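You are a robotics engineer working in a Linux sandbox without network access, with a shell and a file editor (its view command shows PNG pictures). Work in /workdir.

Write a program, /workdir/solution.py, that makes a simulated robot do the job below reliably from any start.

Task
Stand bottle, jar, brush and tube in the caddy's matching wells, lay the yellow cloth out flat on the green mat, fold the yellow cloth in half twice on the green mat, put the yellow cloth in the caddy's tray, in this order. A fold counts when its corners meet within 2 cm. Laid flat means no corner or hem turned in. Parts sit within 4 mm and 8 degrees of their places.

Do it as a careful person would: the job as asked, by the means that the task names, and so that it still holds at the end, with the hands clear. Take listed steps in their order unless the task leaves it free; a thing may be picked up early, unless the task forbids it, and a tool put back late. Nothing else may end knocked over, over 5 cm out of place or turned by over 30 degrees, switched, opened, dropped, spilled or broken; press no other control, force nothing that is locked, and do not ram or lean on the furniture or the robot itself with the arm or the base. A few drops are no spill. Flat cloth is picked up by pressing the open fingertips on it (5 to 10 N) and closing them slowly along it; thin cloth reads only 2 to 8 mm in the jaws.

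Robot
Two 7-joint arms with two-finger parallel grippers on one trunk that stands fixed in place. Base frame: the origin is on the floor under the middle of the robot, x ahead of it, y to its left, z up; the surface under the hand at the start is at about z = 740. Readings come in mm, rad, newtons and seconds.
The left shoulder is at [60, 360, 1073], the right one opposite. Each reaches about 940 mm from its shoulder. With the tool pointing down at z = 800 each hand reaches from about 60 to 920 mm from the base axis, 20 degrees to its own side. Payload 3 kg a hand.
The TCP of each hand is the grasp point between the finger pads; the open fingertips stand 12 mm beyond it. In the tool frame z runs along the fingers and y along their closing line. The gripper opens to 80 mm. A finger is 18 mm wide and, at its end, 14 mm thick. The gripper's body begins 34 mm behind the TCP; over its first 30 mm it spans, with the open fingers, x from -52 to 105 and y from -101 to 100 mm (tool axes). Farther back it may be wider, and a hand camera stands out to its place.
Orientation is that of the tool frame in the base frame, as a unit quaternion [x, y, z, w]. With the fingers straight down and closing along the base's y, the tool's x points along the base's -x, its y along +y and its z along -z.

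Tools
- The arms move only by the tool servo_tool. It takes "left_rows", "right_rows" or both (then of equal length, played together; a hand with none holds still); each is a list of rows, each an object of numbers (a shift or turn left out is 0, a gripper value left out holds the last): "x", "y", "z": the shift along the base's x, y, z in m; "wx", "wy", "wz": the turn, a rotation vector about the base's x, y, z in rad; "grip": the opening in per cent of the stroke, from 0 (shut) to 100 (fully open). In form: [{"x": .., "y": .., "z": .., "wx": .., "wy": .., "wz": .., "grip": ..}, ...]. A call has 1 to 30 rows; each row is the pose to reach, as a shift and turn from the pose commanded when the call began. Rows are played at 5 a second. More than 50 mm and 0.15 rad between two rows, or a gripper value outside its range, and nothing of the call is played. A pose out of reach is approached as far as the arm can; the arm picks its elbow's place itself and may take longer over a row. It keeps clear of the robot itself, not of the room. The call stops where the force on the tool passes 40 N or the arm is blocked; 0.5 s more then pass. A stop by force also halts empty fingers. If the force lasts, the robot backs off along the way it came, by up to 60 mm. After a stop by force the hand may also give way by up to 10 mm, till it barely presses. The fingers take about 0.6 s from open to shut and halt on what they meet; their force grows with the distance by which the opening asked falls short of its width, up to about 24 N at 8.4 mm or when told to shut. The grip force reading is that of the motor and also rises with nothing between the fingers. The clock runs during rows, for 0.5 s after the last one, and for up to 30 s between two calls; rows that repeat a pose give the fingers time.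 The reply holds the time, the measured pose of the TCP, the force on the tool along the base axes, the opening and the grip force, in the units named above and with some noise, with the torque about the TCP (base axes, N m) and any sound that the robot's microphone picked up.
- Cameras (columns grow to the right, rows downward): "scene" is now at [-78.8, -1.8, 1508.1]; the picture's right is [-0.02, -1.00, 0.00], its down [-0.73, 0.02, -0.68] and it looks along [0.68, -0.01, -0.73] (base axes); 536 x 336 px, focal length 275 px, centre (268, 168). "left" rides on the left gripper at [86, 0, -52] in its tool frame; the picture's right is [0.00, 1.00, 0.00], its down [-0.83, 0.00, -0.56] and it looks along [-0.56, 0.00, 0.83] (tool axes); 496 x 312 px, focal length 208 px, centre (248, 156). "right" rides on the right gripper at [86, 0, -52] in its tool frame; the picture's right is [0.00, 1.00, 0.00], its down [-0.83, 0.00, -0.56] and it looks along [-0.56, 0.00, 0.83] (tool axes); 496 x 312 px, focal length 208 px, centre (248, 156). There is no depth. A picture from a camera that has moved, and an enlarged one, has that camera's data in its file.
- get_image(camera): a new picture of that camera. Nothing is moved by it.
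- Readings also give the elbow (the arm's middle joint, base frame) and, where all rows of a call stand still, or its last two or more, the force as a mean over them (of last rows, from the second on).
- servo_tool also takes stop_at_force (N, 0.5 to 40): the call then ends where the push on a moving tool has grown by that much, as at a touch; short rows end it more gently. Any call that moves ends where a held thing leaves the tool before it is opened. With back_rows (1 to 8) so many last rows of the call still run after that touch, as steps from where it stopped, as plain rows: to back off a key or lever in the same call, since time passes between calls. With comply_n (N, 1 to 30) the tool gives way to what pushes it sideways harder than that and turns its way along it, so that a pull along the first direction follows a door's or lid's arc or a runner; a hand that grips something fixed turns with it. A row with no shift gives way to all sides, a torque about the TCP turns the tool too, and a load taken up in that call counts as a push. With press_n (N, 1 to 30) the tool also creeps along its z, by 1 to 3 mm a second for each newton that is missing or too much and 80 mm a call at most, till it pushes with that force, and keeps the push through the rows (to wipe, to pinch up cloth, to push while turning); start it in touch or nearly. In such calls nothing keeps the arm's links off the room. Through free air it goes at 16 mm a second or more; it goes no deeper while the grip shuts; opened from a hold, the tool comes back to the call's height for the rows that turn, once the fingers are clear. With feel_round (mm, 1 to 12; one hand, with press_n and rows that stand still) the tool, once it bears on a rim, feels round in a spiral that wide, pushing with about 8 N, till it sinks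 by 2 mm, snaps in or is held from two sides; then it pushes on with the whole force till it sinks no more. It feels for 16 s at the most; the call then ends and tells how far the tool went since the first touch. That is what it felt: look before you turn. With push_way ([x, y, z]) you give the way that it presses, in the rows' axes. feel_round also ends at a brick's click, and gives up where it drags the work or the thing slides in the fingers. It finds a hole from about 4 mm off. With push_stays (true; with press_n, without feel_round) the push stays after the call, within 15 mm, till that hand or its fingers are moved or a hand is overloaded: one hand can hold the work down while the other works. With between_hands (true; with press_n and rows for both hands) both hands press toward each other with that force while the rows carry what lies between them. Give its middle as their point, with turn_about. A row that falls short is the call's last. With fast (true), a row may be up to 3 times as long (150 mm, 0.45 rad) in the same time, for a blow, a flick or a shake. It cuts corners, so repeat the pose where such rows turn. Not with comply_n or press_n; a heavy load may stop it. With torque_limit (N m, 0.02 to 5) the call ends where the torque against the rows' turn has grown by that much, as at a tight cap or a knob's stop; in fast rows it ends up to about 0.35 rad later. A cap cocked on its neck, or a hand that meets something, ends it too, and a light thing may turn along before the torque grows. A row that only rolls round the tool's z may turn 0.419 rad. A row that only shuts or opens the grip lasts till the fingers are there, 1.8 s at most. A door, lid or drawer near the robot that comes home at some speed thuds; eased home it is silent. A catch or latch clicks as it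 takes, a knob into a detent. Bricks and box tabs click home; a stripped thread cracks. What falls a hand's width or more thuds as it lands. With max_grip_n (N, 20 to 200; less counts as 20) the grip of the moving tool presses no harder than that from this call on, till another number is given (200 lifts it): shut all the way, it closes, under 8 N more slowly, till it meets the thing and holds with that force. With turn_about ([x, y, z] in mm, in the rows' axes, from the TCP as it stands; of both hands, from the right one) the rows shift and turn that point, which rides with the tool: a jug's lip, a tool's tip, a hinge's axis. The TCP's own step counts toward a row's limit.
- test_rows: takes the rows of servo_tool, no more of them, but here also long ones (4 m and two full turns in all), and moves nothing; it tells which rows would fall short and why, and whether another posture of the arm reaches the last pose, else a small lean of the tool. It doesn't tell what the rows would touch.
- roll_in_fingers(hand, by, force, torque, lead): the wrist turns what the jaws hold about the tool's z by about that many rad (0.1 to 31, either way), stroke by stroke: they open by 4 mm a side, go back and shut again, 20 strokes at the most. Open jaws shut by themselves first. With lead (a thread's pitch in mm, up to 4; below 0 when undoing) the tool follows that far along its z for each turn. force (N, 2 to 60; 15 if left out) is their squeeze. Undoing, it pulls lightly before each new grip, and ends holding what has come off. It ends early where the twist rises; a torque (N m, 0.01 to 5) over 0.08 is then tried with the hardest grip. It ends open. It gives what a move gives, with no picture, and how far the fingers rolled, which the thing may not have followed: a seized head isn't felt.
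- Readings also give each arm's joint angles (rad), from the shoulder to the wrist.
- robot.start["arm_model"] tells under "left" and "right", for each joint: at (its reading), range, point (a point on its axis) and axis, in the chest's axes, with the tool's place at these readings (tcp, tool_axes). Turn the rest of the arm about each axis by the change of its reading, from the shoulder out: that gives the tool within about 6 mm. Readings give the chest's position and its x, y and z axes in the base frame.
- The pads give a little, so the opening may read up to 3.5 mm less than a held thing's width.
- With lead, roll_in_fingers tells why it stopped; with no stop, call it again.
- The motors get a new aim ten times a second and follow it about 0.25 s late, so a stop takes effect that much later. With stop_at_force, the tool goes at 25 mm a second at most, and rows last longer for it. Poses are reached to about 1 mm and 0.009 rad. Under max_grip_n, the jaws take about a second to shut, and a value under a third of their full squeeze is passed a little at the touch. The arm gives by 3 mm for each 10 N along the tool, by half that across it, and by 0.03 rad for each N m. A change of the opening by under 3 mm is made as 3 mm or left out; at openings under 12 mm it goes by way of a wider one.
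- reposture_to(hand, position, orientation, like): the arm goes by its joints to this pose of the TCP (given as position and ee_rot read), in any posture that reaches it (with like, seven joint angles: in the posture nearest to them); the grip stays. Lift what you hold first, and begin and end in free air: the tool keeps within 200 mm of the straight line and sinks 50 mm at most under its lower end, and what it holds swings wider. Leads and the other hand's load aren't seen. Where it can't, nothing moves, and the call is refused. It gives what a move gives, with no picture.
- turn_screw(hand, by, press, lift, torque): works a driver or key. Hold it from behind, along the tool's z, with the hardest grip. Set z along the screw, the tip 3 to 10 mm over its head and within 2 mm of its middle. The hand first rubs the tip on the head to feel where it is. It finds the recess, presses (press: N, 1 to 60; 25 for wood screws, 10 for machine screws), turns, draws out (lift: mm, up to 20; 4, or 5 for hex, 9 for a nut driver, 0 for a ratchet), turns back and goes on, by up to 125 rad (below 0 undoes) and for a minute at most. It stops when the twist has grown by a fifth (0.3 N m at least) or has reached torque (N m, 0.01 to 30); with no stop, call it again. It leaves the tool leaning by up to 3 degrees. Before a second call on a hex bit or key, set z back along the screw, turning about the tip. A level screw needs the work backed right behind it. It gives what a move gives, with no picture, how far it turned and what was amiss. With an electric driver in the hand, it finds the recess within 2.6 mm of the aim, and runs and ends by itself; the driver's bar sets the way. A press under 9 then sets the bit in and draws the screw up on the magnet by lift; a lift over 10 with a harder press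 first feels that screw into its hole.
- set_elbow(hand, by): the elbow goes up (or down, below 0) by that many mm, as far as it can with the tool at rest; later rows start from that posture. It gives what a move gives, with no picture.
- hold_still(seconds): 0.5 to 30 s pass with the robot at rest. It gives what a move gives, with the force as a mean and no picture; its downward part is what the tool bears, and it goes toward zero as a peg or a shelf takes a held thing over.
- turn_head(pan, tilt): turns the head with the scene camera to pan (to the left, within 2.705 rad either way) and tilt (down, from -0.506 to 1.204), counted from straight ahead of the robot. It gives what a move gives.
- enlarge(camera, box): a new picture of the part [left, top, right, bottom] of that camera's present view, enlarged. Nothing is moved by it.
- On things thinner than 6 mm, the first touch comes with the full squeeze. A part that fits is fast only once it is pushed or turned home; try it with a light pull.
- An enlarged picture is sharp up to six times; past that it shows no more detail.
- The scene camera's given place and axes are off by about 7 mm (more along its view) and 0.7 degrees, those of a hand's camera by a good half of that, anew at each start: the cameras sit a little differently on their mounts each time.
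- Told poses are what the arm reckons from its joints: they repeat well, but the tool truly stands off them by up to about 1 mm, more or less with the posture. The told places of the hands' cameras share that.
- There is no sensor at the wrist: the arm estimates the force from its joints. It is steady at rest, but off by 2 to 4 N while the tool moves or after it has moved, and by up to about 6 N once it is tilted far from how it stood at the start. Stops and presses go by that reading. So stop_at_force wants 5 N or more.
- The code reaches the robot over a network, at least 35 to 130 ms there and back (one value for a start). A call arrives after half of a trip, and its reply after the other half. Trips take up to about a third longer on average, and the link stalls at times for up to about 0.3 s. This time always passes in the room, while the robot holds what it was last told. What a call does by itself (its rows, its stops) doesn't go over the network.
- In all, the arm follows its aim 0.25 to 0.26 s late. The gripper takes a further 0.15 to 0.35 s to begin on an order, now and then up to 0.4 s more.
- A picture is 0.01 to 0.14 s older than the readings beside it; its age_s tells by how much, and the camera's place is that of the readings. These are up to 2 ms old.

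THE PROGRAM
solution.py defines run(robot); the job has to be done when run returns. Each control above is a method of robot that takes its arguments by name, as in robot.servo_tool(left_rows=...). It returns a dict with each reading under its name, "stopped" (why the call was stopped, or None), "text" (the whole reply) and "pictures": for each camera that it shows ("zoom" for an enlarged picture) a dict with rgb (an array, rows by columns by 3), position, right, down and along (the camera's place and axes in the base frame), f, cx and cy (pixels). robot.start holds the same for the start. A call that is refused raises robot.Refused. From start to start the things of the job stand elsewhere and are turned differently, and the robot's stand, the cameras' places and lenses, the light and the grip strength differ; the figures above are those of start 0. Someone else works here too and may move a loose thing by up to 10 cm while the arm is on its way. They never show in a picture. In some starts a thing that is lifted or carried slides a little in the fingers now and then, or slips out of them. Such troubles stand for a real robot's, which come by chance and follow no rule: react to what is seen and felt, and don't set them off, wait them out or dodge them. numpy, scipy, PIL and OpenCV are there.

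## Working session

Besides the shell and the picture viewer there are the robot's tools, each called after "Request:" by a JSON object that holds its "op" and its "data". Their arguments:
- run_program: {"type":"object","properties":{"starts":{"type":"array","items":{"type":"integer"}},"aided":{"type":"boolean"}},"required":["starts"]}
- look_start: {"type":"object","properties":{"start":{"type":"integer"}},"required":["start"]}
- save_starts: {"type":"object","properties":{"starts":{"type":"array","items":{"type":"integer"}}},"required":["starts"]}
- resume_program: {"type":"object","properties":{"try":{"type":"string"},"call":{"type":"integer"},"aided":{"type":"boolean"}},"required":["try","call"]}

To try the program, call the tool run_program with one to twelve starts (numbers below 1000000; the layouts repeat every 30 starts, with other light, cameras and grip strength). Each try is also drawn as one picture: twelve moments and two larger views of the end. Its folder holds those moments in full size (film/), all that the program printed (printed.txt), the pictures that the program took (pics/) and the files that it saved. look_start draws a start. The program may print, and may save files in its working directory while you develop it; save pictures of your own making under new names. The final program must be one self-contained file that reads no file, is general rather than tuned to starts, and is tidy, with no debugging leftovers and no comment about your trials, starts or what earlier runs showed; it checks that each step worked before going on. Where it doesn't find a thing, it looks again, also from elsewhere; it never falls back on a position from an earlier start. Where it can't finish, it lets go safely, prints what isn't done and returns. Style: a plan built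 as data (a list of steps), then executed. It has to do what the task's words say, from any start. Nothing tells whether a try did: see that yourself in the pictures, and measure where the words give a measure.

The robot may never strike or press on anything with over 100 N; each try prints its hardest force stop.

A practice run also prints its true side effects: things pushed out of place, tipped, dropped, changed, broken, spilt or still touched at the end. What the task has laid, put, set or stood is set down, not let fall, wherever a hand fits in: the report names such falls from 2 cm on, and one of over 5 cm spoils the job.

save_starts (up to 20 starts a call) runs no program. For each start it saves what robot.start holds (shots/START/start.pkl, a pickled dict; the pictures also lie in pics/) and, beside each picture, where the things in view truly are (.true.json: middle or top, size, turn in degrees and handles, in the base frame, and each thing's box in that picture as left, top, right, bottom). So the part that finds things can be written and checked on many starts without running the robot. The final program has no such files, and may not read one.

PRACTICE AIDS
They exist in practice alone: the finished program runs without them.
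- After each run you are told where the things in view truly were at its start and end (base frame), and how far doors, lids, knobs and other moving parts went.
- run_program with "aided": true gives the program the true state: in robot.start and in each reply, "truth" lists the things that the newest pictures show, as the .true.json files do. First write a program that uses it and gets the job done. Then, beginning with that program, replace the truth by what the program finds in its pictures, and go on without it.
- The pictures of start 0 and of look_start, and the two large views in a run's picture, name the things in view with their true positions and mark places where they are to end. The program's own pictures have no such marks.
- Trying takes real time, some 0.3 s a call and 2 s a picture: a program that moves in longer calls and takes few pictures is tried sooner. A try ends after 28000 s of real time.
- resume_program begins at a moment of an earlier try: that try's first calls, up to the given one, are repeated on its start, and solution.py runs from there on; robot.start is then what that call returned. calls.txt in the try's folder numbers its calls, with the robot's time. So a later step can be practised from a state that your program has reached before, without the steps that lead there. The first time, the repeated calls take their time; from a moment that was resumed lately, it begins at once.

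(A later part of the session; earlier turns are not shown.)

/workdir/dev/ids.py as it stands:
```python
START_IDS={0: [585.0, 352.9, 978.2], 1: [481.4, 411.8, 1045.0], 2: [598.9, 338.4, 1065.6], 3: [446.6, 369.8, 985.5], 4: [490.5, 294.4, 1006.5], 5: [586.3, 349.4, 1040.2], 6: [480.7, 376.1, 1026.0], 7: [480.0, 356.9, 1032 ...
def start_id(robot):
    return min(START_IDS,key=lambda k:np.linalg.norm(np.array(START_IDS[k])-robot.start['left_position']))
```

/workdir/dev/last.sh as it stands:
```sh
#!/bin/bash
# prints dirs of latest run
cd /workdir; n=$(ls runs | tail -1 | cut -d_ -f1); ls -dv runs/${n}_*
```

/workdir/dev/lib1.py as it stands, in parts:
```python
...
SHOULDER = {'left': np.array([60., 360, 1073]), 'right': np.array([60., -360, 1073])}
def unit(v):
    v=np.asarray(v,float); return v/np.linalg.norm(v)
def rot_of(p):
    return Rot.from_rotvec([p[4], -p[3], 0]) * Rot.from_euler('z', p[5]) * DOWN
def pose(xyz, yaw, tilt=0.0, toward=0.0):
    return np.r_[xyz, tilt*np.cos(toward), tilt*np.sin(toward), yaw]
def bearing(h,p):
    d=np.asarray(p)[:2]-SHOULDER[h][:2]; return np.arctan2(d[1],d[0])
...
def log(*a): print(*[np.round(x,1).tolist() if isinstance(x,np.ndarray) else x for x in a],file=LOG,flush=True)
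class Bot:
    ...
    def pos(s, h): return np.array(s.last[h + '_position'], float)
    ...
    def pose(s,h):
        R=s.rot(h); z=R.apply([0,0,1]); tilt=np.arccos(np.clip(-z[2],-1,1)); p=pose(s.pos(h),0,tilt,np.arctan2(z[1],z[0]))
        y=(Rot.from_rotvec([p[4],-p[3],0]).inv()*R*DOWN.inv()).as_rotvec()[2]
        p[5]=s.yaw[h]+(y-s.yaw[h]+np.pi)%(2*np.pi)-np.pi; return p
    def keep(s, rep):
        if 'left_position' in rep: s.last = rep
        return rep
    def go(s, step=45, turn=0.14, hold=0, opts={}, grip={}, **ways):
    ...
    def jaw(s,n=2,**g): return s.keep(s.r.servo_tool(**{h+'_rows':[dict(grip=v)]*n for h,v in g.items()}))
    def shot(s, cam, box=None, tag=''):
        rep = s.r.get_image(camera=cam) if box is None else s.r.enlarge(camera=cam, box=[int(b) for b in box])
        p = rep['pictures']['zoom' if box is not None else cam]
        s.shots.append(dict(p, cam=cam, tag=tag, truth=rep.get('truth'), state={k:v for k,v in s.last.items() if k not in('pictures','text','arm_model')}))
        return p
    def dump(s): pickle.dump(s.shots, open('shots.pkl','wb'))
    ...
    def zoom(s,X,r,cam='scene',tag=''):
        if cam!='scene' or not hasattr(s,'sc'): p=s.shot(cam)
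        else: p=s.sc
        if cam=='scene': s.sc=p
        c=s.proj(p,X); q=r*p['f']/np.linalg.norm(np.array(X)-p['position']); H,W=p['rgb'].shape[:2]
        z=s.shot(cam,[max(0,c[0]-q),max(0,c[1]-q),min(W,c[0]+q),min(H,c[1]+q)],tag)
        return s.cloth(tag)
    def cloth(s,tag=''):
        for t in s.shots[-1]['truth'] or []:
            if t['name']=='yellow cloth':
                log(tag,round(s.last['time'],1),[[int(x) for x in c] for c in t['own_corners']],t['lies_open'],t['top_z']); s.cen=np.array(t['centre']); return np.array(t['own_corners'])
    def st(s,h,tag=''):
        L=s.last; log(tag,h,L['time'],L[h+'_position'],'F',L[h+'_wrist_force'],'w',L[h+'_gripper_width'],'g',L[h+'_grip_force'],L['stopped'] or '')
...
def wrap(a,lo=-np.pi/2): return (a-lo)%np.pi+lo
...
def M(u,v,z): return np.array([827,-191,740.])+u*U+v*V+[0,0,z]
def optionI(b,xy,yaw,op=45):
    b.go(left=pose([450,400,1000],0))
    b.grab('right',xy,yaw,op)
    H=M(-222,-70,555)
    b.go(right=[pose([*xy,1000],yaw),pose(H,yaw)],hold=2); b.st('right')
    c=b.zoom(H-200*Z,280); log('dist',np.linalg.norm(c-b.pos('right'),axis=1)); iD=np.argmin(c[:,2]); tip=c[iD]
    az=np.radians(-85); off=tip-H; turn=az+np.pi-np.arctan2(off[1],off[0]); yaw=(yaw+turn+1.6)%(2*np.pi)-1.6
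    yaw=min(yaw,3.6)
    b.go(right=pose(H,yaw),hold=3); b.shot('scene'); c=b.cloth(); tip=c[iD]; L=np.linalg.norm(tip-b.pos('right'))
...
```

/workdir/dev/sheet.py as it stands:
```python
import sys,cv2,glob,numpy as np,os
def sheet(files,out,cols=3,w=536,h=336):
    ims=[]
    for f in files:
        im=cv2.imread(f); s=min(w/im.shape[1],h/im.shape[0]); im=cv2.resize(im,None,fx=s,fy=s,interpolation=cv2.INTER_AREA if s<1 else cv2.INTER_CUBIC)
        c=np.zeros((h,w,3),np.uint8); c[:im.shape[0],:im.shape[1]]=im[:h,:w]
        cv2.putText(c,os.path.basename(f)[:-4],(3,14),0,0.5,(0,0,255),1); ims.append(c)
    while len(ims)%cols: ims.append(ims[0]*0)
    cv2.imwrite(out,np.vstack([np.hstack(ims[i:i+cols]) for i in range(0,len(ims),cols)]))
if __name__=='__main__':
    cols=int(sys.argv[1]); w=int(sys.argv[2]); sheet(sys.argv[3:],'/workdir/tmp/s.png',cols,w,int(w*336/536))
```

Request:
{"op": "run_program", "data": {"starts": [0,2,4,5,9], "aided": true}}

```text
start 0: the program ran to its end; ended at 61 s after 41 calls; force stops 1, the hardest at 40 N; side effects: bench cloth is still touched; picture: runs/010_start0/film.png
truly, at the start (base frame, mm): alcohol bottle middle [477.0, 152.0, 788.0], turned -45.0 degrees; flux jar middle [481.0, 7.0, 765.0], turned -45.0 degrees; dusting brush middle [407.0, 74.0, 783.0], turned -45.0 degrees; swab tube middle [548.0, 81.0, 778.0], turned -45.0 degrees; yellow cloth middle [819.0, -204.0, 758.0], its own corners [[892.0, -138.0, 741.0], [866.0, -225.0, 741.0], [788.0, -258.0, 744.0], [729.0, -131.0, 741.0]], 21% lying open; caddy's tray top [481.0, 78.0, 744.0], turned -45.0 degrees; cleaning caddy middle [506.0, 103.0, 751.0], turned -45.0 degrees
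truly, at the end (base frame, mm): alcohol bottle middle [477.0, 152.0, 788.0], turned -45.0 degrees; flux jar middle [481.0, 7.0, 765.0], turned -45.0 degrees; dusting brush middle [407.0, 74.0, 783.0], turned -45.0 degrees; swab tube middle [548.0, 81.0, 778.0], turned -45.0 degrees; yellow cloth middle [566.0, -41.0, 890.0], its own corners [[589.0, 8.0, 798.0], [580.0, -6.0, 1080.0], [541.0, -29.0, 846.0], [612.0, -131.0, 743.0]], 17% lying open; green mat top [827.0, -191.0, 740.0], turned -45.0 degrees; caddy's tray top [481.0, 78.0, 744.0], turned -45.0 degrees; cleaning caddy middle [506.0, 103.0, 751.0], turned -45.0 degrees

start 2: the program ran to its end; ended at 27 s after 18 calls; force stops 2, the hardest at 40 N; side effects: none; picture: runs/010_start2/film.png
truly, at the start (base frame, mm): alcohol bottle middle [477.0, 152.0, 788.0], turned -45.0 degrees; flux jar middle [481.0, 7.0, 765.0], turned -45.0 degrees; dusting brush middle [407.0, 74.0, 783.0], turned -45.0 degrees; swab tube middle [548.0, 81.0, 778.0], turned -45.0 degrees; yellow cloth middle [819.0, -204.0, 758.0], its own corners [[892.0, -138.0, 741.0], [866.0, -225.0, 741.0], [788.0, -258.0, 744.0], [729.0, -131.0, 741.0]], 21% lying open; green mat top [827.0, -191.0, 740.0], turned -45.0 degrees; caddy's tray top [481.0, 78.0, 744.0], turned -45.0 degrees; cleaning caddy middle [506.0, 103.0, 751.0], turned -45.0 degrees
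truly, at the end (base frame, mm): alcohol bottle middle [477.0, 152.0, 788.0], turned -45.0 degrees; flux jar middle [481.0, 7.0, 765.0], turned -45.0 degrees; dusting brush middle [407.0, 74.0, 783.0], turned -45.0 degrees; swab tube middle [548.0, 81.0, 778.0], turned -45.0 degrees; yellow cloth middle [810.0, -202.0, 757.0], its own corners [[901.0, -145.0, 741.0], [863.0, -226.0, 741.0], [769.0, -257.0, 742.0], [711.0, -130.0, 741.0]], 22% lying open; green mat top [827.0, -191.0, 740.0], turned -45.0 degrees; caddy's tray top [481.0, 78.0, 744.0], turned -45.0 degrees; cleaning caddy middle [506.0, 103.0, 751.0], turned -45.0 degrees

start 4: the program ran to its end; ended at 29 s after 18 calls; force stops 2, the hardest at 40 N; side effects: none; picture: runs/010_start4/film.png
truly, at the start (base frame, mm): alcohol bottle middle [477.0, 152.0, 788.0], turned -45.0 degrees; flux jar middle [481.0, 7.0, 765.0], turned -45.0 degrees; dusting brush middle [407.0, 74.0, 783.0], turned -45.0 degrees; swab tube middle [548.0, 81.0, 778.0], turned -45.0 degrees; yellow cloth middle [819.0, -204.0, 758.0], its own corners [[892.0, -138.0, 741.0], [866.0, -225.0, 741.0], [788.0, -258.0, 744.0], [729.0, -131.0, 741.0]], 21% lying open; green mat top [827.0, -191.0, 740.0], turned -45.0 degrees; caddy's tray top [481.0, 78.0, 744.0], turned -45.0 degrees; cleaning caddy middle [506.0, 103.0, 751.0], turned -45.0 degrees
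truly, at the end (base frame, mm): alcohol bottle middle [477.0, 152.0, 788.0], turned -45.0 degrees; flux jar middle [481.0, 7.0, 765.0], turned -45.0 degrees; dusting brush middle [407.0, 74.0, 783.0], turned -45.0 degrees; swab tube middle [548.0, 81.0, 778.0], turned -45.0 degrees; yellow cloth middle [815.0, -202.0, 757.0], its own corners [[897.0, -140.0, 741.0], [864.0, -225.0, 741.0], [784.0, -258.0, 745.0], [722.0, -129.0, 741.0]], 21% lying open; green mat top [827.0, -191.0, 740.0], turned -45.0 degrees; caddy's tray top [481.0, 78.0, 744.0], turned -45.0 degrees; cleaning caddy middle [506.0, 103.0, 751.0], turned -45.0 degrees

start 5: the program ran to its end; ended at 28 s after 18 calls; force stops 0; side effects: bench cloth is still touched; picture: runs/010_start5/film.png
truly, at the start (base frame, mm): alcohol bottle middle [477.0, 152.0, 788.0], turned -45.0 degrees; flux jar middle [481.0, 7.0, 765.0], turned -45.0 degrees; dusting brush middle [407.0, 74.0, 783.0], turned -45.0 degrees; swab tube middle [548.0, 81.0, 778.0], turned -45.0 degrees; yellow cloth middle [819.0, -204.0, 758.0], its own corners [[892.0, -138.0, 741.0], [866.0, -225.0, 741.0], [788.0, -258.0, 744.0], [729.0, -131.0, 741.0]], 21% lying open; green mat top [827.0, -191.0, 740.0], turned -45.0 degrees; caddy's tray top [481.0, 78.0, 744.0], turned -45.0 degrees; cleaning caddy middle [506.0, 103.0, 751.0], turned -45.0 degrees
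truly, at the end (base frame, mm): alcohol bottle middle [477.0, 152.0, 788.0], turned -45.0 degrees; flux jar middle [481.0, 7.0, 765.0], turned -45.0 degrees; dusting brush middle [407.0, 74.0, 783.0], turned -45.0 degrees; swab tube middle [548.0, 81.0, 778.0], turned -45.0 degrees; yellow cloth middle [625.0, -72.0, 1133.0], its own corners [[596.0, -54.0, 1000.0], [666.0, -71.0, 1196.0], [665.0, -137.0, 1145.0], [623.0, -91.0, 961.0]], 13% lying open; green mat top [827.0, -191.0, 740.0], turned -45.0 degrees; caddy's tray top [481.0, 78.0, 744.0], turned -45.0 degrees; cleaning caddy middle [506.0, 103.0, 751.0], turned -45.0 degrees

start 9: the program ran to its end; ended at 62 s after 40 calls; force stops 3, the hardest at 40 N; side effects: bench cloth is still touched; picture: runs/010_start9/film.png
truly, at the start (base frame, mm): alcohol bottle middle [477.0, 152.0, 788.0], turned -45.0 degrees; flux jar middle [481.0, 7.0, 765.0], turned -45.0 degrees; dusting brush middle [407.0, 74.0, 783.0], turned -45.0 degrees; swab tube middle [548.0, 81.0, 778.0], turned -45.0 degrees; yellow cloth middle [819.0, -204.0, 758.0], its own corners [[892.0, -138.0, 741.0], [866.0, -225.0, 741.0], [788.0, -258.0, 744.0], [729.0, -131.0, 741.0]], 21% lying open; green mat top [827.0, -191.0, 740.0], turned -45.0 degrees; caddy's tray top [481.0, 78.0, 744.0], turned -45.0 degrees; cleaning caddy middle [506.0, 103.0, 751.0], turned -45.0 degrees
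truly, at the end (base frame, mm): alcohol bottle middle [477.0, 152.0, 788.0], turned -45.0 degrees; flux jar middle [481.0, 7.0, 765.0], turned -45.0 degrees; dusting brush middle [407.0, 74.0, 783.0], turned -45.0 degrees; swab tube middle [548.0, 81.0, 778.0], turned -45.0 degrees; yellow cloth middle [548.0, -37.0, 899.0], its own corners [[578.0, -8.0, 1100.0], [574.0, -28.0, 827.0], [578.0, -111.0, 741.0], [525.0, 49.0, 843.0]], 11% lying open; green mat top [827.0, -191.0, 740.0], turned -45.0 degrees; caddy's tray top [481.0, 78.0, 744.0], turned -45.0 degrees; cleaning caddy middle [506.0, 103.0, 751.0], turned -45.0 degrees
```

```bash
cd /workdir; ds=$(dev/last.sh); for d in $ds; do echo $d; cat $d/log.txt | cut -c1-130 | grep -E "shut|dist|SHORT|STOP|^2[5-9]0| left"; done; python3 dev/sheet.py 6 330 $(for d in $ds; do ls $d/pics/*{left,zoom}.png | grep -v 000_ | sort | (cat; yes start0/pics/000_left.png) | head -7 | sed -n '1p;3,7p' ; done)
```

```text
runs/010_start0
shut right 8.4 [712.9, -157.6, 757.0] F [-1.8, -1.5, 6.8] w 3.6 g 24.1 
dist [303.3, 308.0, 128.0, 49.8]
 left 27.7 [617.8, -52.6, 999.6] F [-1.7, 0.9, 0.4] w 1.8 g 24.3 
 left 32.0 [585.5, -5.8, 1069.9] F [0.3, -2.6, -2.3] w 1.8 g 24.5 
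SHORT left 304.7 0.0 [499.7, -132.4, 790.0, 0.0, 0.0, -0.8] [0.777, 0.41, -0.291, 1.682, 0.126, 1.07, -0.339]
SHORT right 305.0 0.0 [701.7, -334.4, 790.0, 0.0, 0.0, 2.4] [0.175, 1.108, 0.22, 0.468, -0.195, 1.576, -2.084]
SHORT right 271.6 0.56 [666.0, 81.6, 790.0, 0.0, 0.0, 1.8] [2.515, -0.81, -1.798, 1.808, -0.841, 1.244, -0.276]
SHORT right 262.8 0.47 [666.0, 81.6, 762.0, 0.0, 0.0, 1.8] [2.51, -1.272, -1.552, 1.763, -1.257, 1.484, -0.209]
shut right 51.4 [627.6, -68.4, 976.3] F [-8.0, -17.5, 7.8] w 0.0 g 18.6 
SHORT right 60.0 0.46 [627.6, -68.4, 1036.3, 0.0, 0.0, 1.8] [2.508, -1.271, -1.55, 1.763, -1.257, 1.485, -0.213]
STOPPED stopped in row 2 (right hand): the force on the tool passed its limit at 40 N (the readings are from after the stop) (hand
SHORT left 107.8 1.44 [586.6, -35.4, 1090.0, 0.0, 0.0, -2.4] [0.745, 0.4, -0.26, 1.679, 0.129, 1.08, -0.469]
SHORT right 216.4 0.56 [756.3, -205.1, 1090.0, 0.0, 0.0, 0.8] [2.492, -1.271, -1.543, 1.775, -1.26, 1.471, -0.22]
250 2.47485 -0.49496999999999985 1.8 0.0 250.32163310429243
260 1.6970399999999999 -0.7071 1.8 0.0 260.5716408207156
270 2.33343 -0.42425999999999997 1.8 0.0 269.62019583109867
280 1.55562 -1.48491 1.8 0.0 280.01519601621624
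290 1.55562 -0.8485199999999999 1.8 0.0 290.27238931734456
runs/010_start2
shut right 11.2 [705.1, -157.5, 756.8] F [-0.5, -0.1, 6.3] w 0.0 g 32.9 
STOPPED stopped in row 3 (right hand): the held thing left the tool; the commanded pose is now the measured one
SHORT right 457.1 0.0 [620.5, -83.5, 1295.0, 0.0, 0.0, -1.6] [0.361, 0.658, -0.065, 1.702, 0.047, 0.787, 1.85]
 right 12.5 [704.2, -158.2, 851.9] F [-1.2, -0.1, 0.6] w 0.0 g 32.3 stopped in row 3 (right hand): the held thing left the tool; t
dist [226.3, 205.2, 161.4, 114.6]
STOPPED stopped in row 6 (left hand): the force on the tool passed its limit at 40 N (the readings are from after the stop); the c
SHORT left 138.6 0.02 [881.7, 4.7, 771.5, 0.1, -1.4, -1.5] [0.213, 1.18, -0.166, 1.134, 1.737, 1.429, -2.283]
STOPPED stopped in row 3 (left hand): the force on the tool passed its limit at 40 N (the readings are from after the stop); the c
SHORT left 244.5 0.03 [894.7, -143.6, 753.4, 0.1, -1.4, -1.5] [0.23, 1.244, -0.159, 1.011, 1.731, 1.382, -2.229]
 left 27.1 [812.3, 70.2, 839.5] F [-1.2, 0.8, 5.8] w 0.0 g 32.8 
runs/010_start4
shut right 14.2 [732.5, -132.1, 755.3] F [-0.9, -1.8, 7.1] w 8.2 g 2.6 
STOPPED stopped in row 3 (right hand): the held thing left the tool; the commanded pose is now the measured one
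SHORT right 450.3 0.0 [620.5, -83.5, 1295.0, 0.0, 0.0, -1.4] [0.351, 0.735, -0.03, 1.536, 0.023, 0.869, 1.693]
 right 15.4 [730.4, -132.9, 861.1] F [0.0, -1.6, -0.7] w 0.0 g 18.2 stopped in row 3 (right hand): the held thing left the tool; t
dist [205.5, 201.9, 178.9, 120.5]
STOPPED stopped in row 6 (left hand): the force on the tool passed its limit at 40 N (the readings are from after the stop); the c
SHORT left 136.3 0.02 [877.8, 9.6, 771.6, 0.1, -1.4, -1.5] [0.206, 1.161, -0.157, 1.166, 1.724, 1.422, -2.3]
STOPPED stopped in row 2 (left hand): the force on the tool passed its limit at 40 N (the readings are from after the stop); the c
SHORT left 261.8 0.02 [890.8, -138.7, 753.5, 0.1, -1.4, -1.5] [0.206, 1.18, -0.152, 1.133, 1.726, 1.415, -2.288]
 left 29.2 [799.4, 90.7, 839.5] F [-1.1, 2.7, -0.7] w 0.0 g 18.1 
runs/010_start5
shut right 10.1 [843.4, -269.4, 757.0] F [-0.3, 0.5, 6.2] w 2.3 g 26.2 
dist [302.4, 108.3, 168.4, 333.3]
 left 27.8 [610.8, -77.8, 976.8] F [-2.5, -1.4, 0.7] w 0.0 g 20.7 
runs/010_start9
shut right 8.9 [748.3, -216.7, 759.2] F [0.5, -0.8, 7.1] w 1.9 g 40.8 
dist [347.3, 282.1, 58.5, 178.6]
 left 30.4 [637.3, -4.2, 966.8] F [3.0, 4.4, -2.6] w 1.9 g 41.2 
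 left 35.0 [569.9, 9.9, 1069.3] F [2.0, -0.9, 2.2] w 1.9 g 40.6 
SHORT left 304.9 0.01 [485.0, -117.7, 790.0, 0.0, 0.0, -0.8] [0.798, 0.353, -0.316, 1.766, 0.126, 1.049, -0.349]
SHORT right 305.8 0.0 [716.4, -349.1, 790.0, 0.0, 0.0, 2.4] [0.166, 1.079, 0.143, 0.487, -0.127, 1.58, -2.124]
SHORT right 253.0 0.3 [575.8, 61.2, 790.0, 0.0, 0.0, 1.1] [-0.485, 0.298, 1.049, 2.054, -0.318, 0.963, -0.033]
SHORT right 263.0 0.28 [575.8, 61.2, 762.0, 0.0, 0.0, 1.1] [-0.464, 0.332, 1.033, 2.059, -0.342, 0.929, -0.028]
shut right 52.1 [561.6, -73.2, 984.7] F [-1.1, -5.5, 4.7] w 0.0 g 31.4 
SHORT right 58.7 0.27 [561.6, -73.2, 1044.7, 0.0, 0.0, 1.1] [-0.464, 0.335, 1.033, 2.059, -0.344, 0.927, -0.04]
STOPPED stopped in row 2 (right hand): the force on the tool passed its limit at 40 N (the readings are from after the stop); the 
SHORT left 110.7 1.49 [586.6, -35.4, 1090.0, 0.0, 0.0, -2.4] [0.349, 0.337, 0.188, 1.765, -0.07, 1.047, -0.298]
SHORT right 247.0 0.02 [756.3, -205.1, 1090.0, 0.0, 0.0, 0.8] [-0.469, 0.335, 1.03, 2.046, -0.349, 0.932, -0.059]
STOPPED stopped in row 2 (right hand): the force on the tool passed its limit at 40 N (the readings are from after the stop); the 
SHORT left 105.9 1.42 [583.1, -31.9, 1090.0, 0.0, 0.0, -2.4] [0.34, 0.337, 0.201, 1.754, -0.066, 1.063, -0.374]
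SHORT right 239.4 0.03 [759.8, -208.7, 1090.0, 0.0, 0.0, 0.8] [-0.471, 0.346, 1.019, 2.021, -0.354, 0.949, -0.079]
250 0.7778099999999999 0.28284 1.9 0.0 133.94200237416194
STOPPED stopped in row 3 (right hand): the force on the tool passed its limit at 40 N (the readings are from after the stop); the 
SHORT left 99.3 1.32 [579.5, -28.4, 1090.0, 0.0, 0.0, -2.4] [0.33, 0.339, 0.216, 1.737, -0.066, 1.086, -0.469]
SHORT right 227.4 0.04 [763.4, -212.2, 1090.0, 0.0, 0.0, 0.8] [-0.483, 0.349, 1.014, 1.998, -0.356, 0.958, -0.115]
260 0.07071000000000002 0.07071000000000006 1.9 0.0 136.70384047275337
270 0.7071 0.42425999999999997 1.9 0.0 269.3377247991822
280 1.48491 -0.28284 1.9 0.0 279.80237668754705
290 1.13136 1.5556199999999998 1.9 0.0 290.9758924722115
```

View /workdir/tmp/s.png

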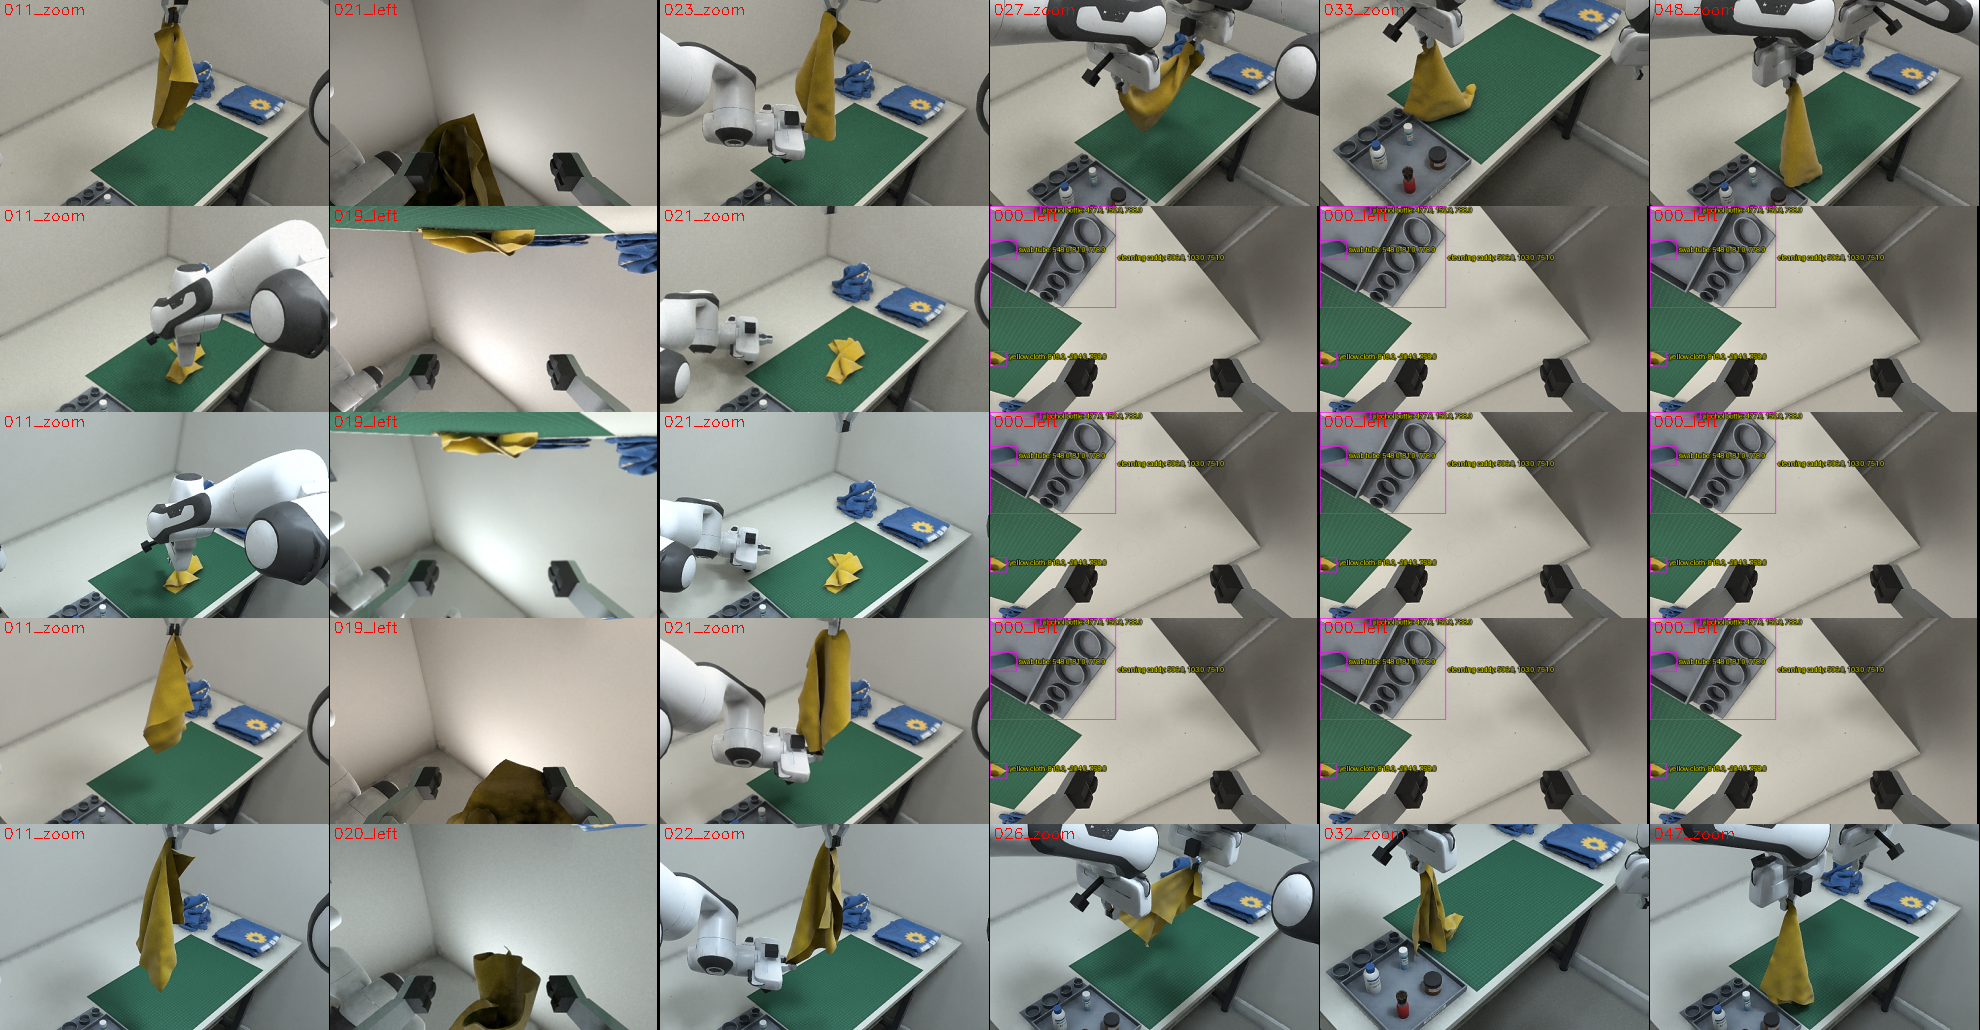

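```bash
cd /workdir
python3 - <<'E'
s=open('/workdir/dev/lib1.py').read()
s=s[:s.index('def optionI')]
s+='''
def span(h,p):
    z=rot_of(p).apply([0,0,1]); f=p[:3]-207*z-SHOULDER[h]; a=f@z
    return np.hypot(np.linalg.norm(f-a*z)-88,a)
def lean(h,xyz,yaw,least=0):
    for t in np.arange(least,1.3,.03):
        p=pose(xyz,yaw,t,bearing(h,xyz))
        if span(h,p)<702: break
    return p
def W(b,h): return b.last[h+'_gripper_width']
def two(b,L,R,yl,yr,tl=0,**k):
    return b.go(left=[lean('left',p,yl,tl) for p in L],right=[lean('right',p,yr) for p in R],**k)
def pinch(b,h,xy,yaw,op,force=7):
    b.go(**{h:[lean(h,[*xy,max(830,b.pos(h)[2])],yaw),lean(h,[*xy,790],yaw)]},grip={h:op})
    b.go(**{h:lean(h,[*xy,762],yaw)},step=15)
    b.keep(b.r.servo_tool(**{h+'_rows':[dict(grip=op)]*3},press_n=force)); t=b.last['time']
    b.keep(b.r.servo_tool(**{h+'_rows':[dict(grip=0)]*3},press_n=force)); b.st(h,'shut %.1f'%(b.last['time']-t))
    b.go(**{h:lean(h,[*xy,775],yaw)},step=8,grip={h:0},hold=2); b.st(h,'up')
    return W(b,h)>.5
def optionI(b,xy,yaw,op=45):
    b.go(left=pose([450,400,1000],0))
    for i in range(3):
        if pinch(b,'right',xy,yaw,op+10*i): break
    H=M(-222,-70,555)
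    b.go(right=[pose([*xy,1000],yaw),pose(H,yaw)],hold=2); b.st('right')
    if W(b,'right')<.5: return
    c=b.zoom(H-200*Z,280); log('dist',np.linalg.norm(c-b.pos('right'),axis=1)); iD=np.argmin(c[:,2]); tip=c[iD]
    az=np.radians(-85); off=tip-H; turn=az+np.pi-np.arctan2(off[1],off[0]); yaw=(yaw+turn+1.6)%(2*np.pi)-1.6
    yaw=min(yaw,3.6)
    b.go(right=pose(H,yaw),hold=3)
    for i in range(3):
        b.shot('scene'); c=b.cloth(); tip=c[iD]; L=np.linalg.norm(tip-b.pos('right'))
        tilt=1.45; d=rot_of(pose(tip,0,tilt,az)).apply([0,0,1]); g=tip+(14+5*i)*unit(H-tip)+4*d
        b.go(left=[pose([600,300,1000],az,tilt,az)]*(i==0)+[pose(g-150*d,az,tilt,az)],grip={'left':100}); b.shot('left')
        b.go(left=pose(g,az,tilt,az),step=25); b.shot('left')
        b.jaw(4,left=0); b.st('left','air')
        if W(b,'left')>.5: break
        b.go(left=pose(g-150*d,az,tilt,az),grip={'left':100})
    else: return
    S=L-25; yr=min([np.pi/4,np.pi*5/4,-np.pi/4,np.pi*3/4],key=lambda y:abs(y-yaw)+(y>3.8)*9); yl=-np.pi/4
    b.go(left=pose(M(-330,20,330),yl,.9,az),right=pose(M(-120,-70,480),yr))
    two(b,[M(-300,60,330)],[M(-300+S,60,330)],yl,yr,.8,hold=2); b.st('left'); b.st('right'); b.zoom(M(-160,40,200),300)
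    vz=[(60,280),(-60,170),(-190,90)]
    two(b,[M(-300,v,z) for v,z in vz],[M(-300+S,v,z) for v,z in vz],yl,yr,.8,step=30)
    b.go(right=lean('right',M(-300+S,-190,40),yr),step=25)
    b.jaw(right=60); b.go(right=[pose(M(60,-190,200),yr),pose([600,-450,1000],0)])
    c=b.zoom(M(-130,-50,0),300)
    iE=max([(iD+1)%4,(iD+3)%4],key=lambda i:c[i]@V); E=c[iE]
    d=unit(unit(c[iD]-E)[:2]@np.array([[1,1],[-1,1]]))
    for i in range(3):
        if pinch(b,'right',E[:2]+(24+4*i)*d,wrap(np.arctan2(d[1],d[0]),-.6),45+5*i): break
    else: return
    b.shot('right')
    yr=np.pi*3/4 if b.yaw['right']>np.pi/4 else -np.pi/4; yl=-np.pi/4
    b.go(right=lean('right',b.pos('right')+60*Z,b.yaw['right']))
    two(b,[M(-300,-60,350)],[M(-60,-60,350)],yl,yr)
    for S in (255,270,280,290,300):
        two(b,[M(-300,-60,350)],[M(-300+S,-60,350)],yl,yr,hold=2); f=np.array(b.last['left_wrist_force'])@U-np.array(b.last['right_wrist_force'])@U
        log('S',S,round(f,1),W(b,'left'),W(b,'right'))
        if S==255: f0=f
        if S==270: b.zoom(M(-160,-60,200),300)
        if f-f0>5: break
    S-=8
    vz=[(125,340),(125,290),(-20,150),(-140,40),(-178,20)]
    two(b,[M(-295,v,z) for v,z in vz],[M(-295+S,v,z) for v,z in vz],yl,yr,step=30)
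    b.jaw(3,left=40,right=40)
    two(b,[M(-295,-200,40),M(-295,-200,150)],[M(-295+S,-200,40),M(-295+S,-200,150)],yl,yr)
    b.go(left=pose([450,400,1000],0),right=pose([550,-450,1000],0))
    b.zoom(M(-150,-20,0),260)
    return True
'''
open('/workdir/dev/lib1.py','w').write(s)
E
cat dev/lib1.py dev/ids.py > solution.py; cat >> solution.py <<'E'
def run(robot):
    b=Bot(robot)
    try: optionI(b,np.array([748,-217]),-np.pi/4)
    finally: b.dump()
E
```

```text
(no output)
```

Request:
{"op": "run_program", "data": {"starts": [0,2,4,9], "aided": true}}

```text
start 0: the program ran to its end; ended at 83 s after 47 calls; force stops 0; side effects: none; picture: runs/011_start0/film.png
truly, at the start (base frame, mm): alcohol bottle middle [477.0, 152.0, 788.0], turned -45.0 degrees; flux jar middle [481.0, 7.0, 765.0], turned -45.0 degrees; dusting brush middle [407.0, 74.0, 783.0], turned -45.0 degrees; swab tube middle [548.0, 81.0, 778.0], turned -45.0 degrees; yellow cloth middle [819.0, -204.0, 758.0], its own corners [[892.0, -138.0, 741.0], [866.0, -225.0, 741.0], [788.0, -258.0, 744.0], [729.0, -131.0, 741.0]], 21% lying open; caddy's tray top [481.0, 78.0, 744.0], turned -45.0 degrees; cleaning caddy middle [506.0, 103.0, 751.0], turned -45.0 degrees
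truly, at the end (base frame, mm): alcohol bottle middle [477.0, 152.0, 788.0], turned -45.0 degrees; flux jar middle [481.0, 7.0, 765.0], turned -45.0 degrees; dusting brush middle [407.0, 74.0, 783.0], turned -45.0 degrees; swab tube middle [548.0, 81.0, 778.0], turned -45.0 degrees; yellow cloth middle [658.0, -148.0, 742.0], its own corners [[487.0, -101.0, 756.0], [710.0, -283.0, 743.0], [862.0, -165.0, 741.0], [659.0, 48.0, 746.0]], 82% lying open; green mat top [827.0, -191.0, 740.0], turned -45.0 degrees; caddy's tray top [481.0, 78.0, 744.0], turned -45.0 degrees; cleaning caddy middle [506.0, 103.0, 751.0], turned -45.0 degrees

start 2: the program ran to its end; ended at 37 s after 32 calls; force stops 9, the hardest at 62 N; side effects: caddy is still touched; caddy bottle is still touched; picture: runs/011_start2/film.png
truly, at the start (base frame, mm): alcohol bottle middle [477.0, 152.0, 788.0], turned -45.0 degrees; flux jar middle [481.0, 7.0, 765.0], turned -45.0 degrees; dusting brush middle [407.0, 74.0, 783.0], turned -45.0 degrees; swab tube middle [548.0, 81.0, 778.0], turned -45.0 degrees; yellow cloth middle [819.0, -204.0, 758.0], its own corners [[892.0, -138.0, 741.0], [866.0, -225.0, 741.0], [788.0, -258.0, 744.0], [729.0, -131.0, 741.0]], 21% lying open; green mat top [827.0, -191.0, 740.0], turned -45.0 degrees; caddy's tray top [481.0, 78.0, 744.0], turned -45.0 degrees; cleaning caddy middle [506.0, 103.0, 751.0], turned -45.0 degrees
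truly, at the end (base frame, mm): alcohol bottle middle [456.0, 5.0, 788.0], turned -47.0 degrees; flux jar middle [459.0, -145.0, 765.0], turned -45.0 degrees; dusting brush middle [385.0, -76.0, 783.0], turned -44.0 degrees; swab tube middle [526.0, -68.0, 778.0], turned -43.0 degrees; yellow cloth middle [639.0, -129.0, 757.0], its own corners [[535.0, -202.0, 737.0], [667.0, -35.0, 754.0], [689.0, -202.0, 741.0], [649.0, -176.0, 741.0]], 27% lying open; green mat top [827.0, -191.0, 740.0], turned -45.0 degrees; caddy's tray top [459.0, -68.0, 744.0], turned -44.0 degrees; cleaning caddy middle [483.0, -43.0, 751.0], turned -44.0 degrees

start 4: the program ran to its end; ended at 68 s after 44 calls; force stops 0; side effects: bench cloth is still touched; picture: runs/011_start4/film.png
truly, at the start (base frame, mm): alcohol bottle middle [477.0, 152.0, 788.0], turned -45.0 degrees; flux jar middle [481.0, 7.0, 765.0], turned -45.0 degrees; dusting brush middle [407.0, 74.0, 783.0], turned -45.0 degrees; swab tube middle [548.0, 81.0, 778.0], turned -45.0 degrees; yellow cloth middle [819.0, -204.0, 758.0], its own corners [[892.0, -138.0, 741.0], [866.0, -225.0, 741.0], [788.0, -258.0, 744.0], [729.0, -131.0, 741.0]], 21% lying open; green mat top [827.0, -191.0, 740.0], turned -45.0 degrees; caddy's tray top [481.0, 78.0, 744.0], turned -45.0 degrees; cleaning caddy middle [506.0, 103.0, 751.0], turned -45.0 degrees
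truly, at the end (base frame, mm): swab tube middle [548.0, 81.0, 778.0], turned -45.0 degrees; yellow cloth middle [477.0, -148.0, 659.0], its own corners [[472.0, -104.0, 822.0], [533.0, -200.0, 595.0], [404.0, -131.0, 475.0], [552.0, -195.0, 609.0]], 12% lying open; green mat top [827.0, -191.0, 740.0], turned -45.0 degrees; cleaning caddy middle [506.0, 103.0, 751.0], turned -45.0 degrees

start 9: the program ran to its end; ended at 97 s after 52 calls; force stops 0; side effects: none; picture: runs/011_start9/film.png
truly, at the start (base frame, mm): alcohol bottle middle [477.0, 152.0, 788.0], turned -45.0 degrees; flux jar middle [481.0, 7.0, 765.0], turned -45.0 degrees; dusting brush middle [407.0, 74.0, 783.0], turned -45.0 degrees; swab tube middle [548.0, 81.0, 778.0], turned -45.0 degrees; yellow cloth middle [819.0, -204.0, 758.0], its own corners [[892.0, -138.0, 741.0], [866.0, -225.0, 741.0], [788.0, -258.0, 744.0], [729.0, -131.0, 741.0]], 21% lying open; green mat top [827.0, -191.0, 740.0], turned -45.0 degrees; caddy's tray top [481.0, 78.0, 744.0], turned -45.0 degrees; cleaning caddy middle [506.0, 103.0, 751.0], turned -45.0 degrees
truly, at the end (base frame, mm): alcohol bottle middle [477.0, 152.0, 788.0], turned -45.0 degrees; flux jar middle [481.0, 7.0, 765.0], turned -45.0 degrees; dusting brush middle [407.0, 74.0, 783.0], turned -45.0 degrees; swab tube middle [548.0, 81.0, 778.0], turned -45.0 degrees; yellow cloth middle [611.0, -47.0, 755.0], its own corners [[468.0, -118.0, 753.0], [695.0, 15.0, 748.0], [644.0, -42.0, 741.0], [677.0, 30.0, 760.0]], 26% lying open; green mat top [827.0, -191.0, 740.0], turned -45.0 degrees; caddy's tray top [481.0, 78.0, 744.0], turned -45.0 degrees; cleaning caddy middle [506.0, 103.0, 751.0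], turned -45.0 degrees
```

```bash
cd /workdir; ds=$(dev/last.sh); for d in $ds; do echo $d; cat $d/log.txt | cut -c1-110 | grep -E "shut|dist|SHORT|STOP|^S |air|^up"; tail -1 $d/log.txt; done; python3 dev/sheet.py 5 400 $(for d in $ds; do ls $d/pics/*zoom.png | (cat; yes start0/pics/000_left.png) | head -5 ; done)
```

```text
runs/011_start0
shut 2.1 right 8.5 [747.9, -216.3, 757.5] F [-3.6, -1.1, 6.3] w 1.8 g 23.7 
up right 10.1 [747.5, -217.7, 770.7] F [-2.5, -1.0, -0.7] w 1.8 g 24.2 
dist [376.0, 292.1, 53.5, 213.6]
air left 27.4 [577.6, -90.0, 929.7] F [-1.2, 1.0, 0.5] w 2.0 g 23.2 
shut 6.0 right 52.8 [681.3, -140.3, 754.0] F [-2.4, -0.4, 7.9] w 0.0 g 4.1 
up right 54.5 [679.4, -140.2, 771.5] F [-1.4, 0.7, -1.8] w 0.0 g 4.2 
shut 6.0 right 63.9 [678.5, -142.7, 754.2] F [-2.4, -1.0, 5.7] w 2.8 g 2.8 
up right 65.4 [677.1, -143.9, 771.4] F [-2.3, -1.0, -1.2] w 2.8 g 2.9 
S 255 3.4 2.0 2.8
S 270 8.8 2.0 2.8
 83.3 [[487, -101, 756], [710, -283, 743], [862, -165, 741], [659, 48, 746]] 0.82 762.0
runs/011_start2
shut 1.9 right 8.4 [748.3, -216.3, 758.5] F [-0.2, 0.1, 6.6] w 1.7 g 42.0 
up right 10.0 [747.3, -217.7, 771.8] F [-0.7, -0.1, -0.4] w 1.7 g 42.1 
dist [355.1, 282.1, 79.7, 187.0]
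STOPPED stopped in row 16 (right hand): the held thing left the tool; the commanded pose is now the measured o
SHORT right 0.3 2.41 [620.5, -83.5, 1295.0, 0.0, 0.0, 3.6] [0.298, 0.319, 0.22, 1.066, -0.066, 1.766, -0.691]
STOPPED stopped in row 5 (left hand): the force on the tool passed its limit at 62 N (the readings are from af
SHORT left 127.4 0.09 [510.8, -7.9, 772.3, 0.1, -1.4, -1.5] [0.368, 0.536, -0.162, 2.251, 1.833, 1.339, -2.793
STOPPED stopped in row 4 (left hand): the force on the tool passed its limit at 54 N (the readings are from af
SHORT left 222.0 0.17 [523.8, -156.2, 754.2, 0.1, -1.4, -1.5] [0.435, 0.538, -0.12, 2.213, 1.885, 1.197, -2.77
air left 27.1 [547.6, 46.1, 846.6] F [-1.1, 1.1, 10.7] w 0.0 g 28.7 
STOPPED stopped in row 2 (left hand): the force on the tool passed its limit at 60 N (the readings are from af
SHORT left 93.4 0.19 [510.8, -7.9, 772.3, 0.1, -1.4, -1.5] [0.442, 0.539, -0.112, 2.206, 1.901, 1.171, -2.786]
STOPPED stopped in row 2 (left hand): the force on the tool passed its limit at 60 N (the readings are from af
SHORT left 88.6 0.2 [508.8, -10.2, 777.1, 0.1, -1.4, -1.5] [0.45, 0.538, -0.105, 2.203, 1.906, 1.147, -2.777]
STOPPED stopped in row 3 (left hand): the force on the tool passed its limit at 53 N (the readings are from af
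SHORT left 185.3 0.21 [521.8, -158.5, 759.0, 0.1, -1.4, -1.5] [0.482, 0.557, -0.073, 2.155, 1.934, 1.087, -2.7
air left 31.6 [548.5, 5.8, 841.6] F [-1.2, 1.0, 9.1] w 0.0 g 0.1 
STOPPED stopped in row 2 (left hand): the force on the tool passed its limit at 41 N (the readings are from af
SHORT left 77.1 0.21 [508.8, -10.2, 777.1, 0.1, -1.4, -1.5] [0.48, 0.557, -0.07, 2.157, 1.941, 1.087, -2.752]
STOPPED stopped in row 2 (left hand): the force on the tool passed its limit at 51 N (the readings are from af
SHORT left 75.2 0.22 [514.5, -28.7, 781.9, 0.1, -1.4, -1.5] [0.482, 0.559, -0.066, 2.152, 1.939, 1.079, -2.744
STOPPED stopped in row 3 (left hand): the force on the tool passed its limit at 47 N (the readings are from af
SHORT left 172.5 0.23 [527.5, -177.0, 763.8, 0.1, -1.4, -1.5] [0.511, 0.585, -0.044, 2.098, 1.951, 1.025, -2.7
air left 36.5 [551.7, -23.3, 839.4] F [-1.2, 0.9, 6.9] w 0.0 g 32.1 
STOPPED stopped in row 2 (left hand): the force on the tool passed its limit at 40 N (the readings are from af
SHORT left 68.6 0.22 [514.5, -28.7, 781.9, 0.1, -1.4, -1.5] [0.504, 0.585, -0.04, 2.103, 1.965, 1.037, -2.723]
SHORT left 68.6 0.22 [514.5, -28.7, 781.9, 0.1, -1.4, -1.5] [0.504, 0.585, -0.04, 2.103, 1.965, 1.037, -2.723]
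runs/011_start4
shut 2.1 right 8.5 [749.9, -215.8, 756.9] F [-0.2, -0.6, 7.5] w 0.0 g 15.9 
SHORT right 6.2 0.01 [748.0, -217.0, 775.0, 0.0, 0.0, -0.8] [0.227, 0.888, -0.026, 1.525, 0.028, 0.74, 0.972]
up right 10.1 [745.8, -217.7, 769.2] F [1.5, -1.2, -1.5] w 0.0 g 15.7 
shut 2.2 right 15.6 [749.9, -216.7, 757.8] F [-1.6, -0.6, 7.7] w 2.3 g 23.0 
up right 17.1 [746.4, -217.1, 770.9] F [1.3, -0.2, -1.3] w 2.3 g 22.6 
dist [358.2, 272.8, 34.8, 198.0]
air left 32.1 [618.0, -2.5, 960.3] F [-0.9, 2.3, -1.1] w 1.9 g 23.2 
shut 1.7 right 54.0 [529.9, -200.7, 752.4] F [-2.1, -5.6, 7.1] w 0.0 g 16.1 
up right 55.6 [530.4, -200.2, 771.7] F [0.7, -1.2, -1.9] w 0.0 g 16.2 
shut 1.6 right 60.4 [526.7, -199.5, 752.3] F [-1.6, -2.8, 9.1] w 0.0 g 18.2 
up right 61.9 [525.5, -199.9, 770.6] F [1.2, -0.7, -2.5] w 0.0 g 17.9 
shut 1.6 right 66.7 [521.7, -199.4, 746.8] F [0.0, -1.7, -1.4] w 0.0 g 18.0 
up right 68.4 [522.1, -199.7, 774.8] F [1.2, -0.4, -0.8] w 0.0 g 17.9 
up right 68.4 [522.1, -199.7, 774.8] F [1.2, -0.4, -0.8] w 0.0 g 17.9 
runs/011_start9
shut 1.9 right 8.5 [749.2, -216.4, 757.5] F [-1.2, -0.5, 8.2] w 1.9 g 41.4 
up right 10.1 [747.0, -217.2, 771.2] F [0.5, 0.0, 1.7] w 1.9 g 41.3 
dist [345.0, 278.1, 55.8, 181.0]
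air left 32.7 [667.5, -21.7, 962.6] F [1.2, 2.6, -2.1] w 1.7 g 41.0 
shut 6.0 right 61.4 [672.5, -112.6, 753.9] F [-0.4, -0.3, 7.2] w 0.4 g 1.5 
up right 63.0 [670.3, -113.3, 771.1] F [0.1, -0.7, 0.9] w 0.0 g 0.1 
shut 5.9 right 72.3 [670.1, -114.5, 754.0] F [0.4, 0.1, 7.0] w 2.7 g 7.5 
up right 73.9 [668.1, -116.0, 772.2] F [-0.6, -1.2, 0.5] w 2.5 g 6.6 
S 255 5.4 1.7 2.3
STOPPED stopped in row 3 (right hand): the held thing left the tool; the commanded pose is now the measured on
S 270 -0.1 1.7 1.1
S 280 -0.9 1.7 0.0
S 290 -1.1 1.7 0.0
S 300 -0.4 1.7 0.0
 96.8 [[468, -118, 753], [695, 15, 748], [644, -42, 741], [677, 30, 760]] 0.26 786.0
```

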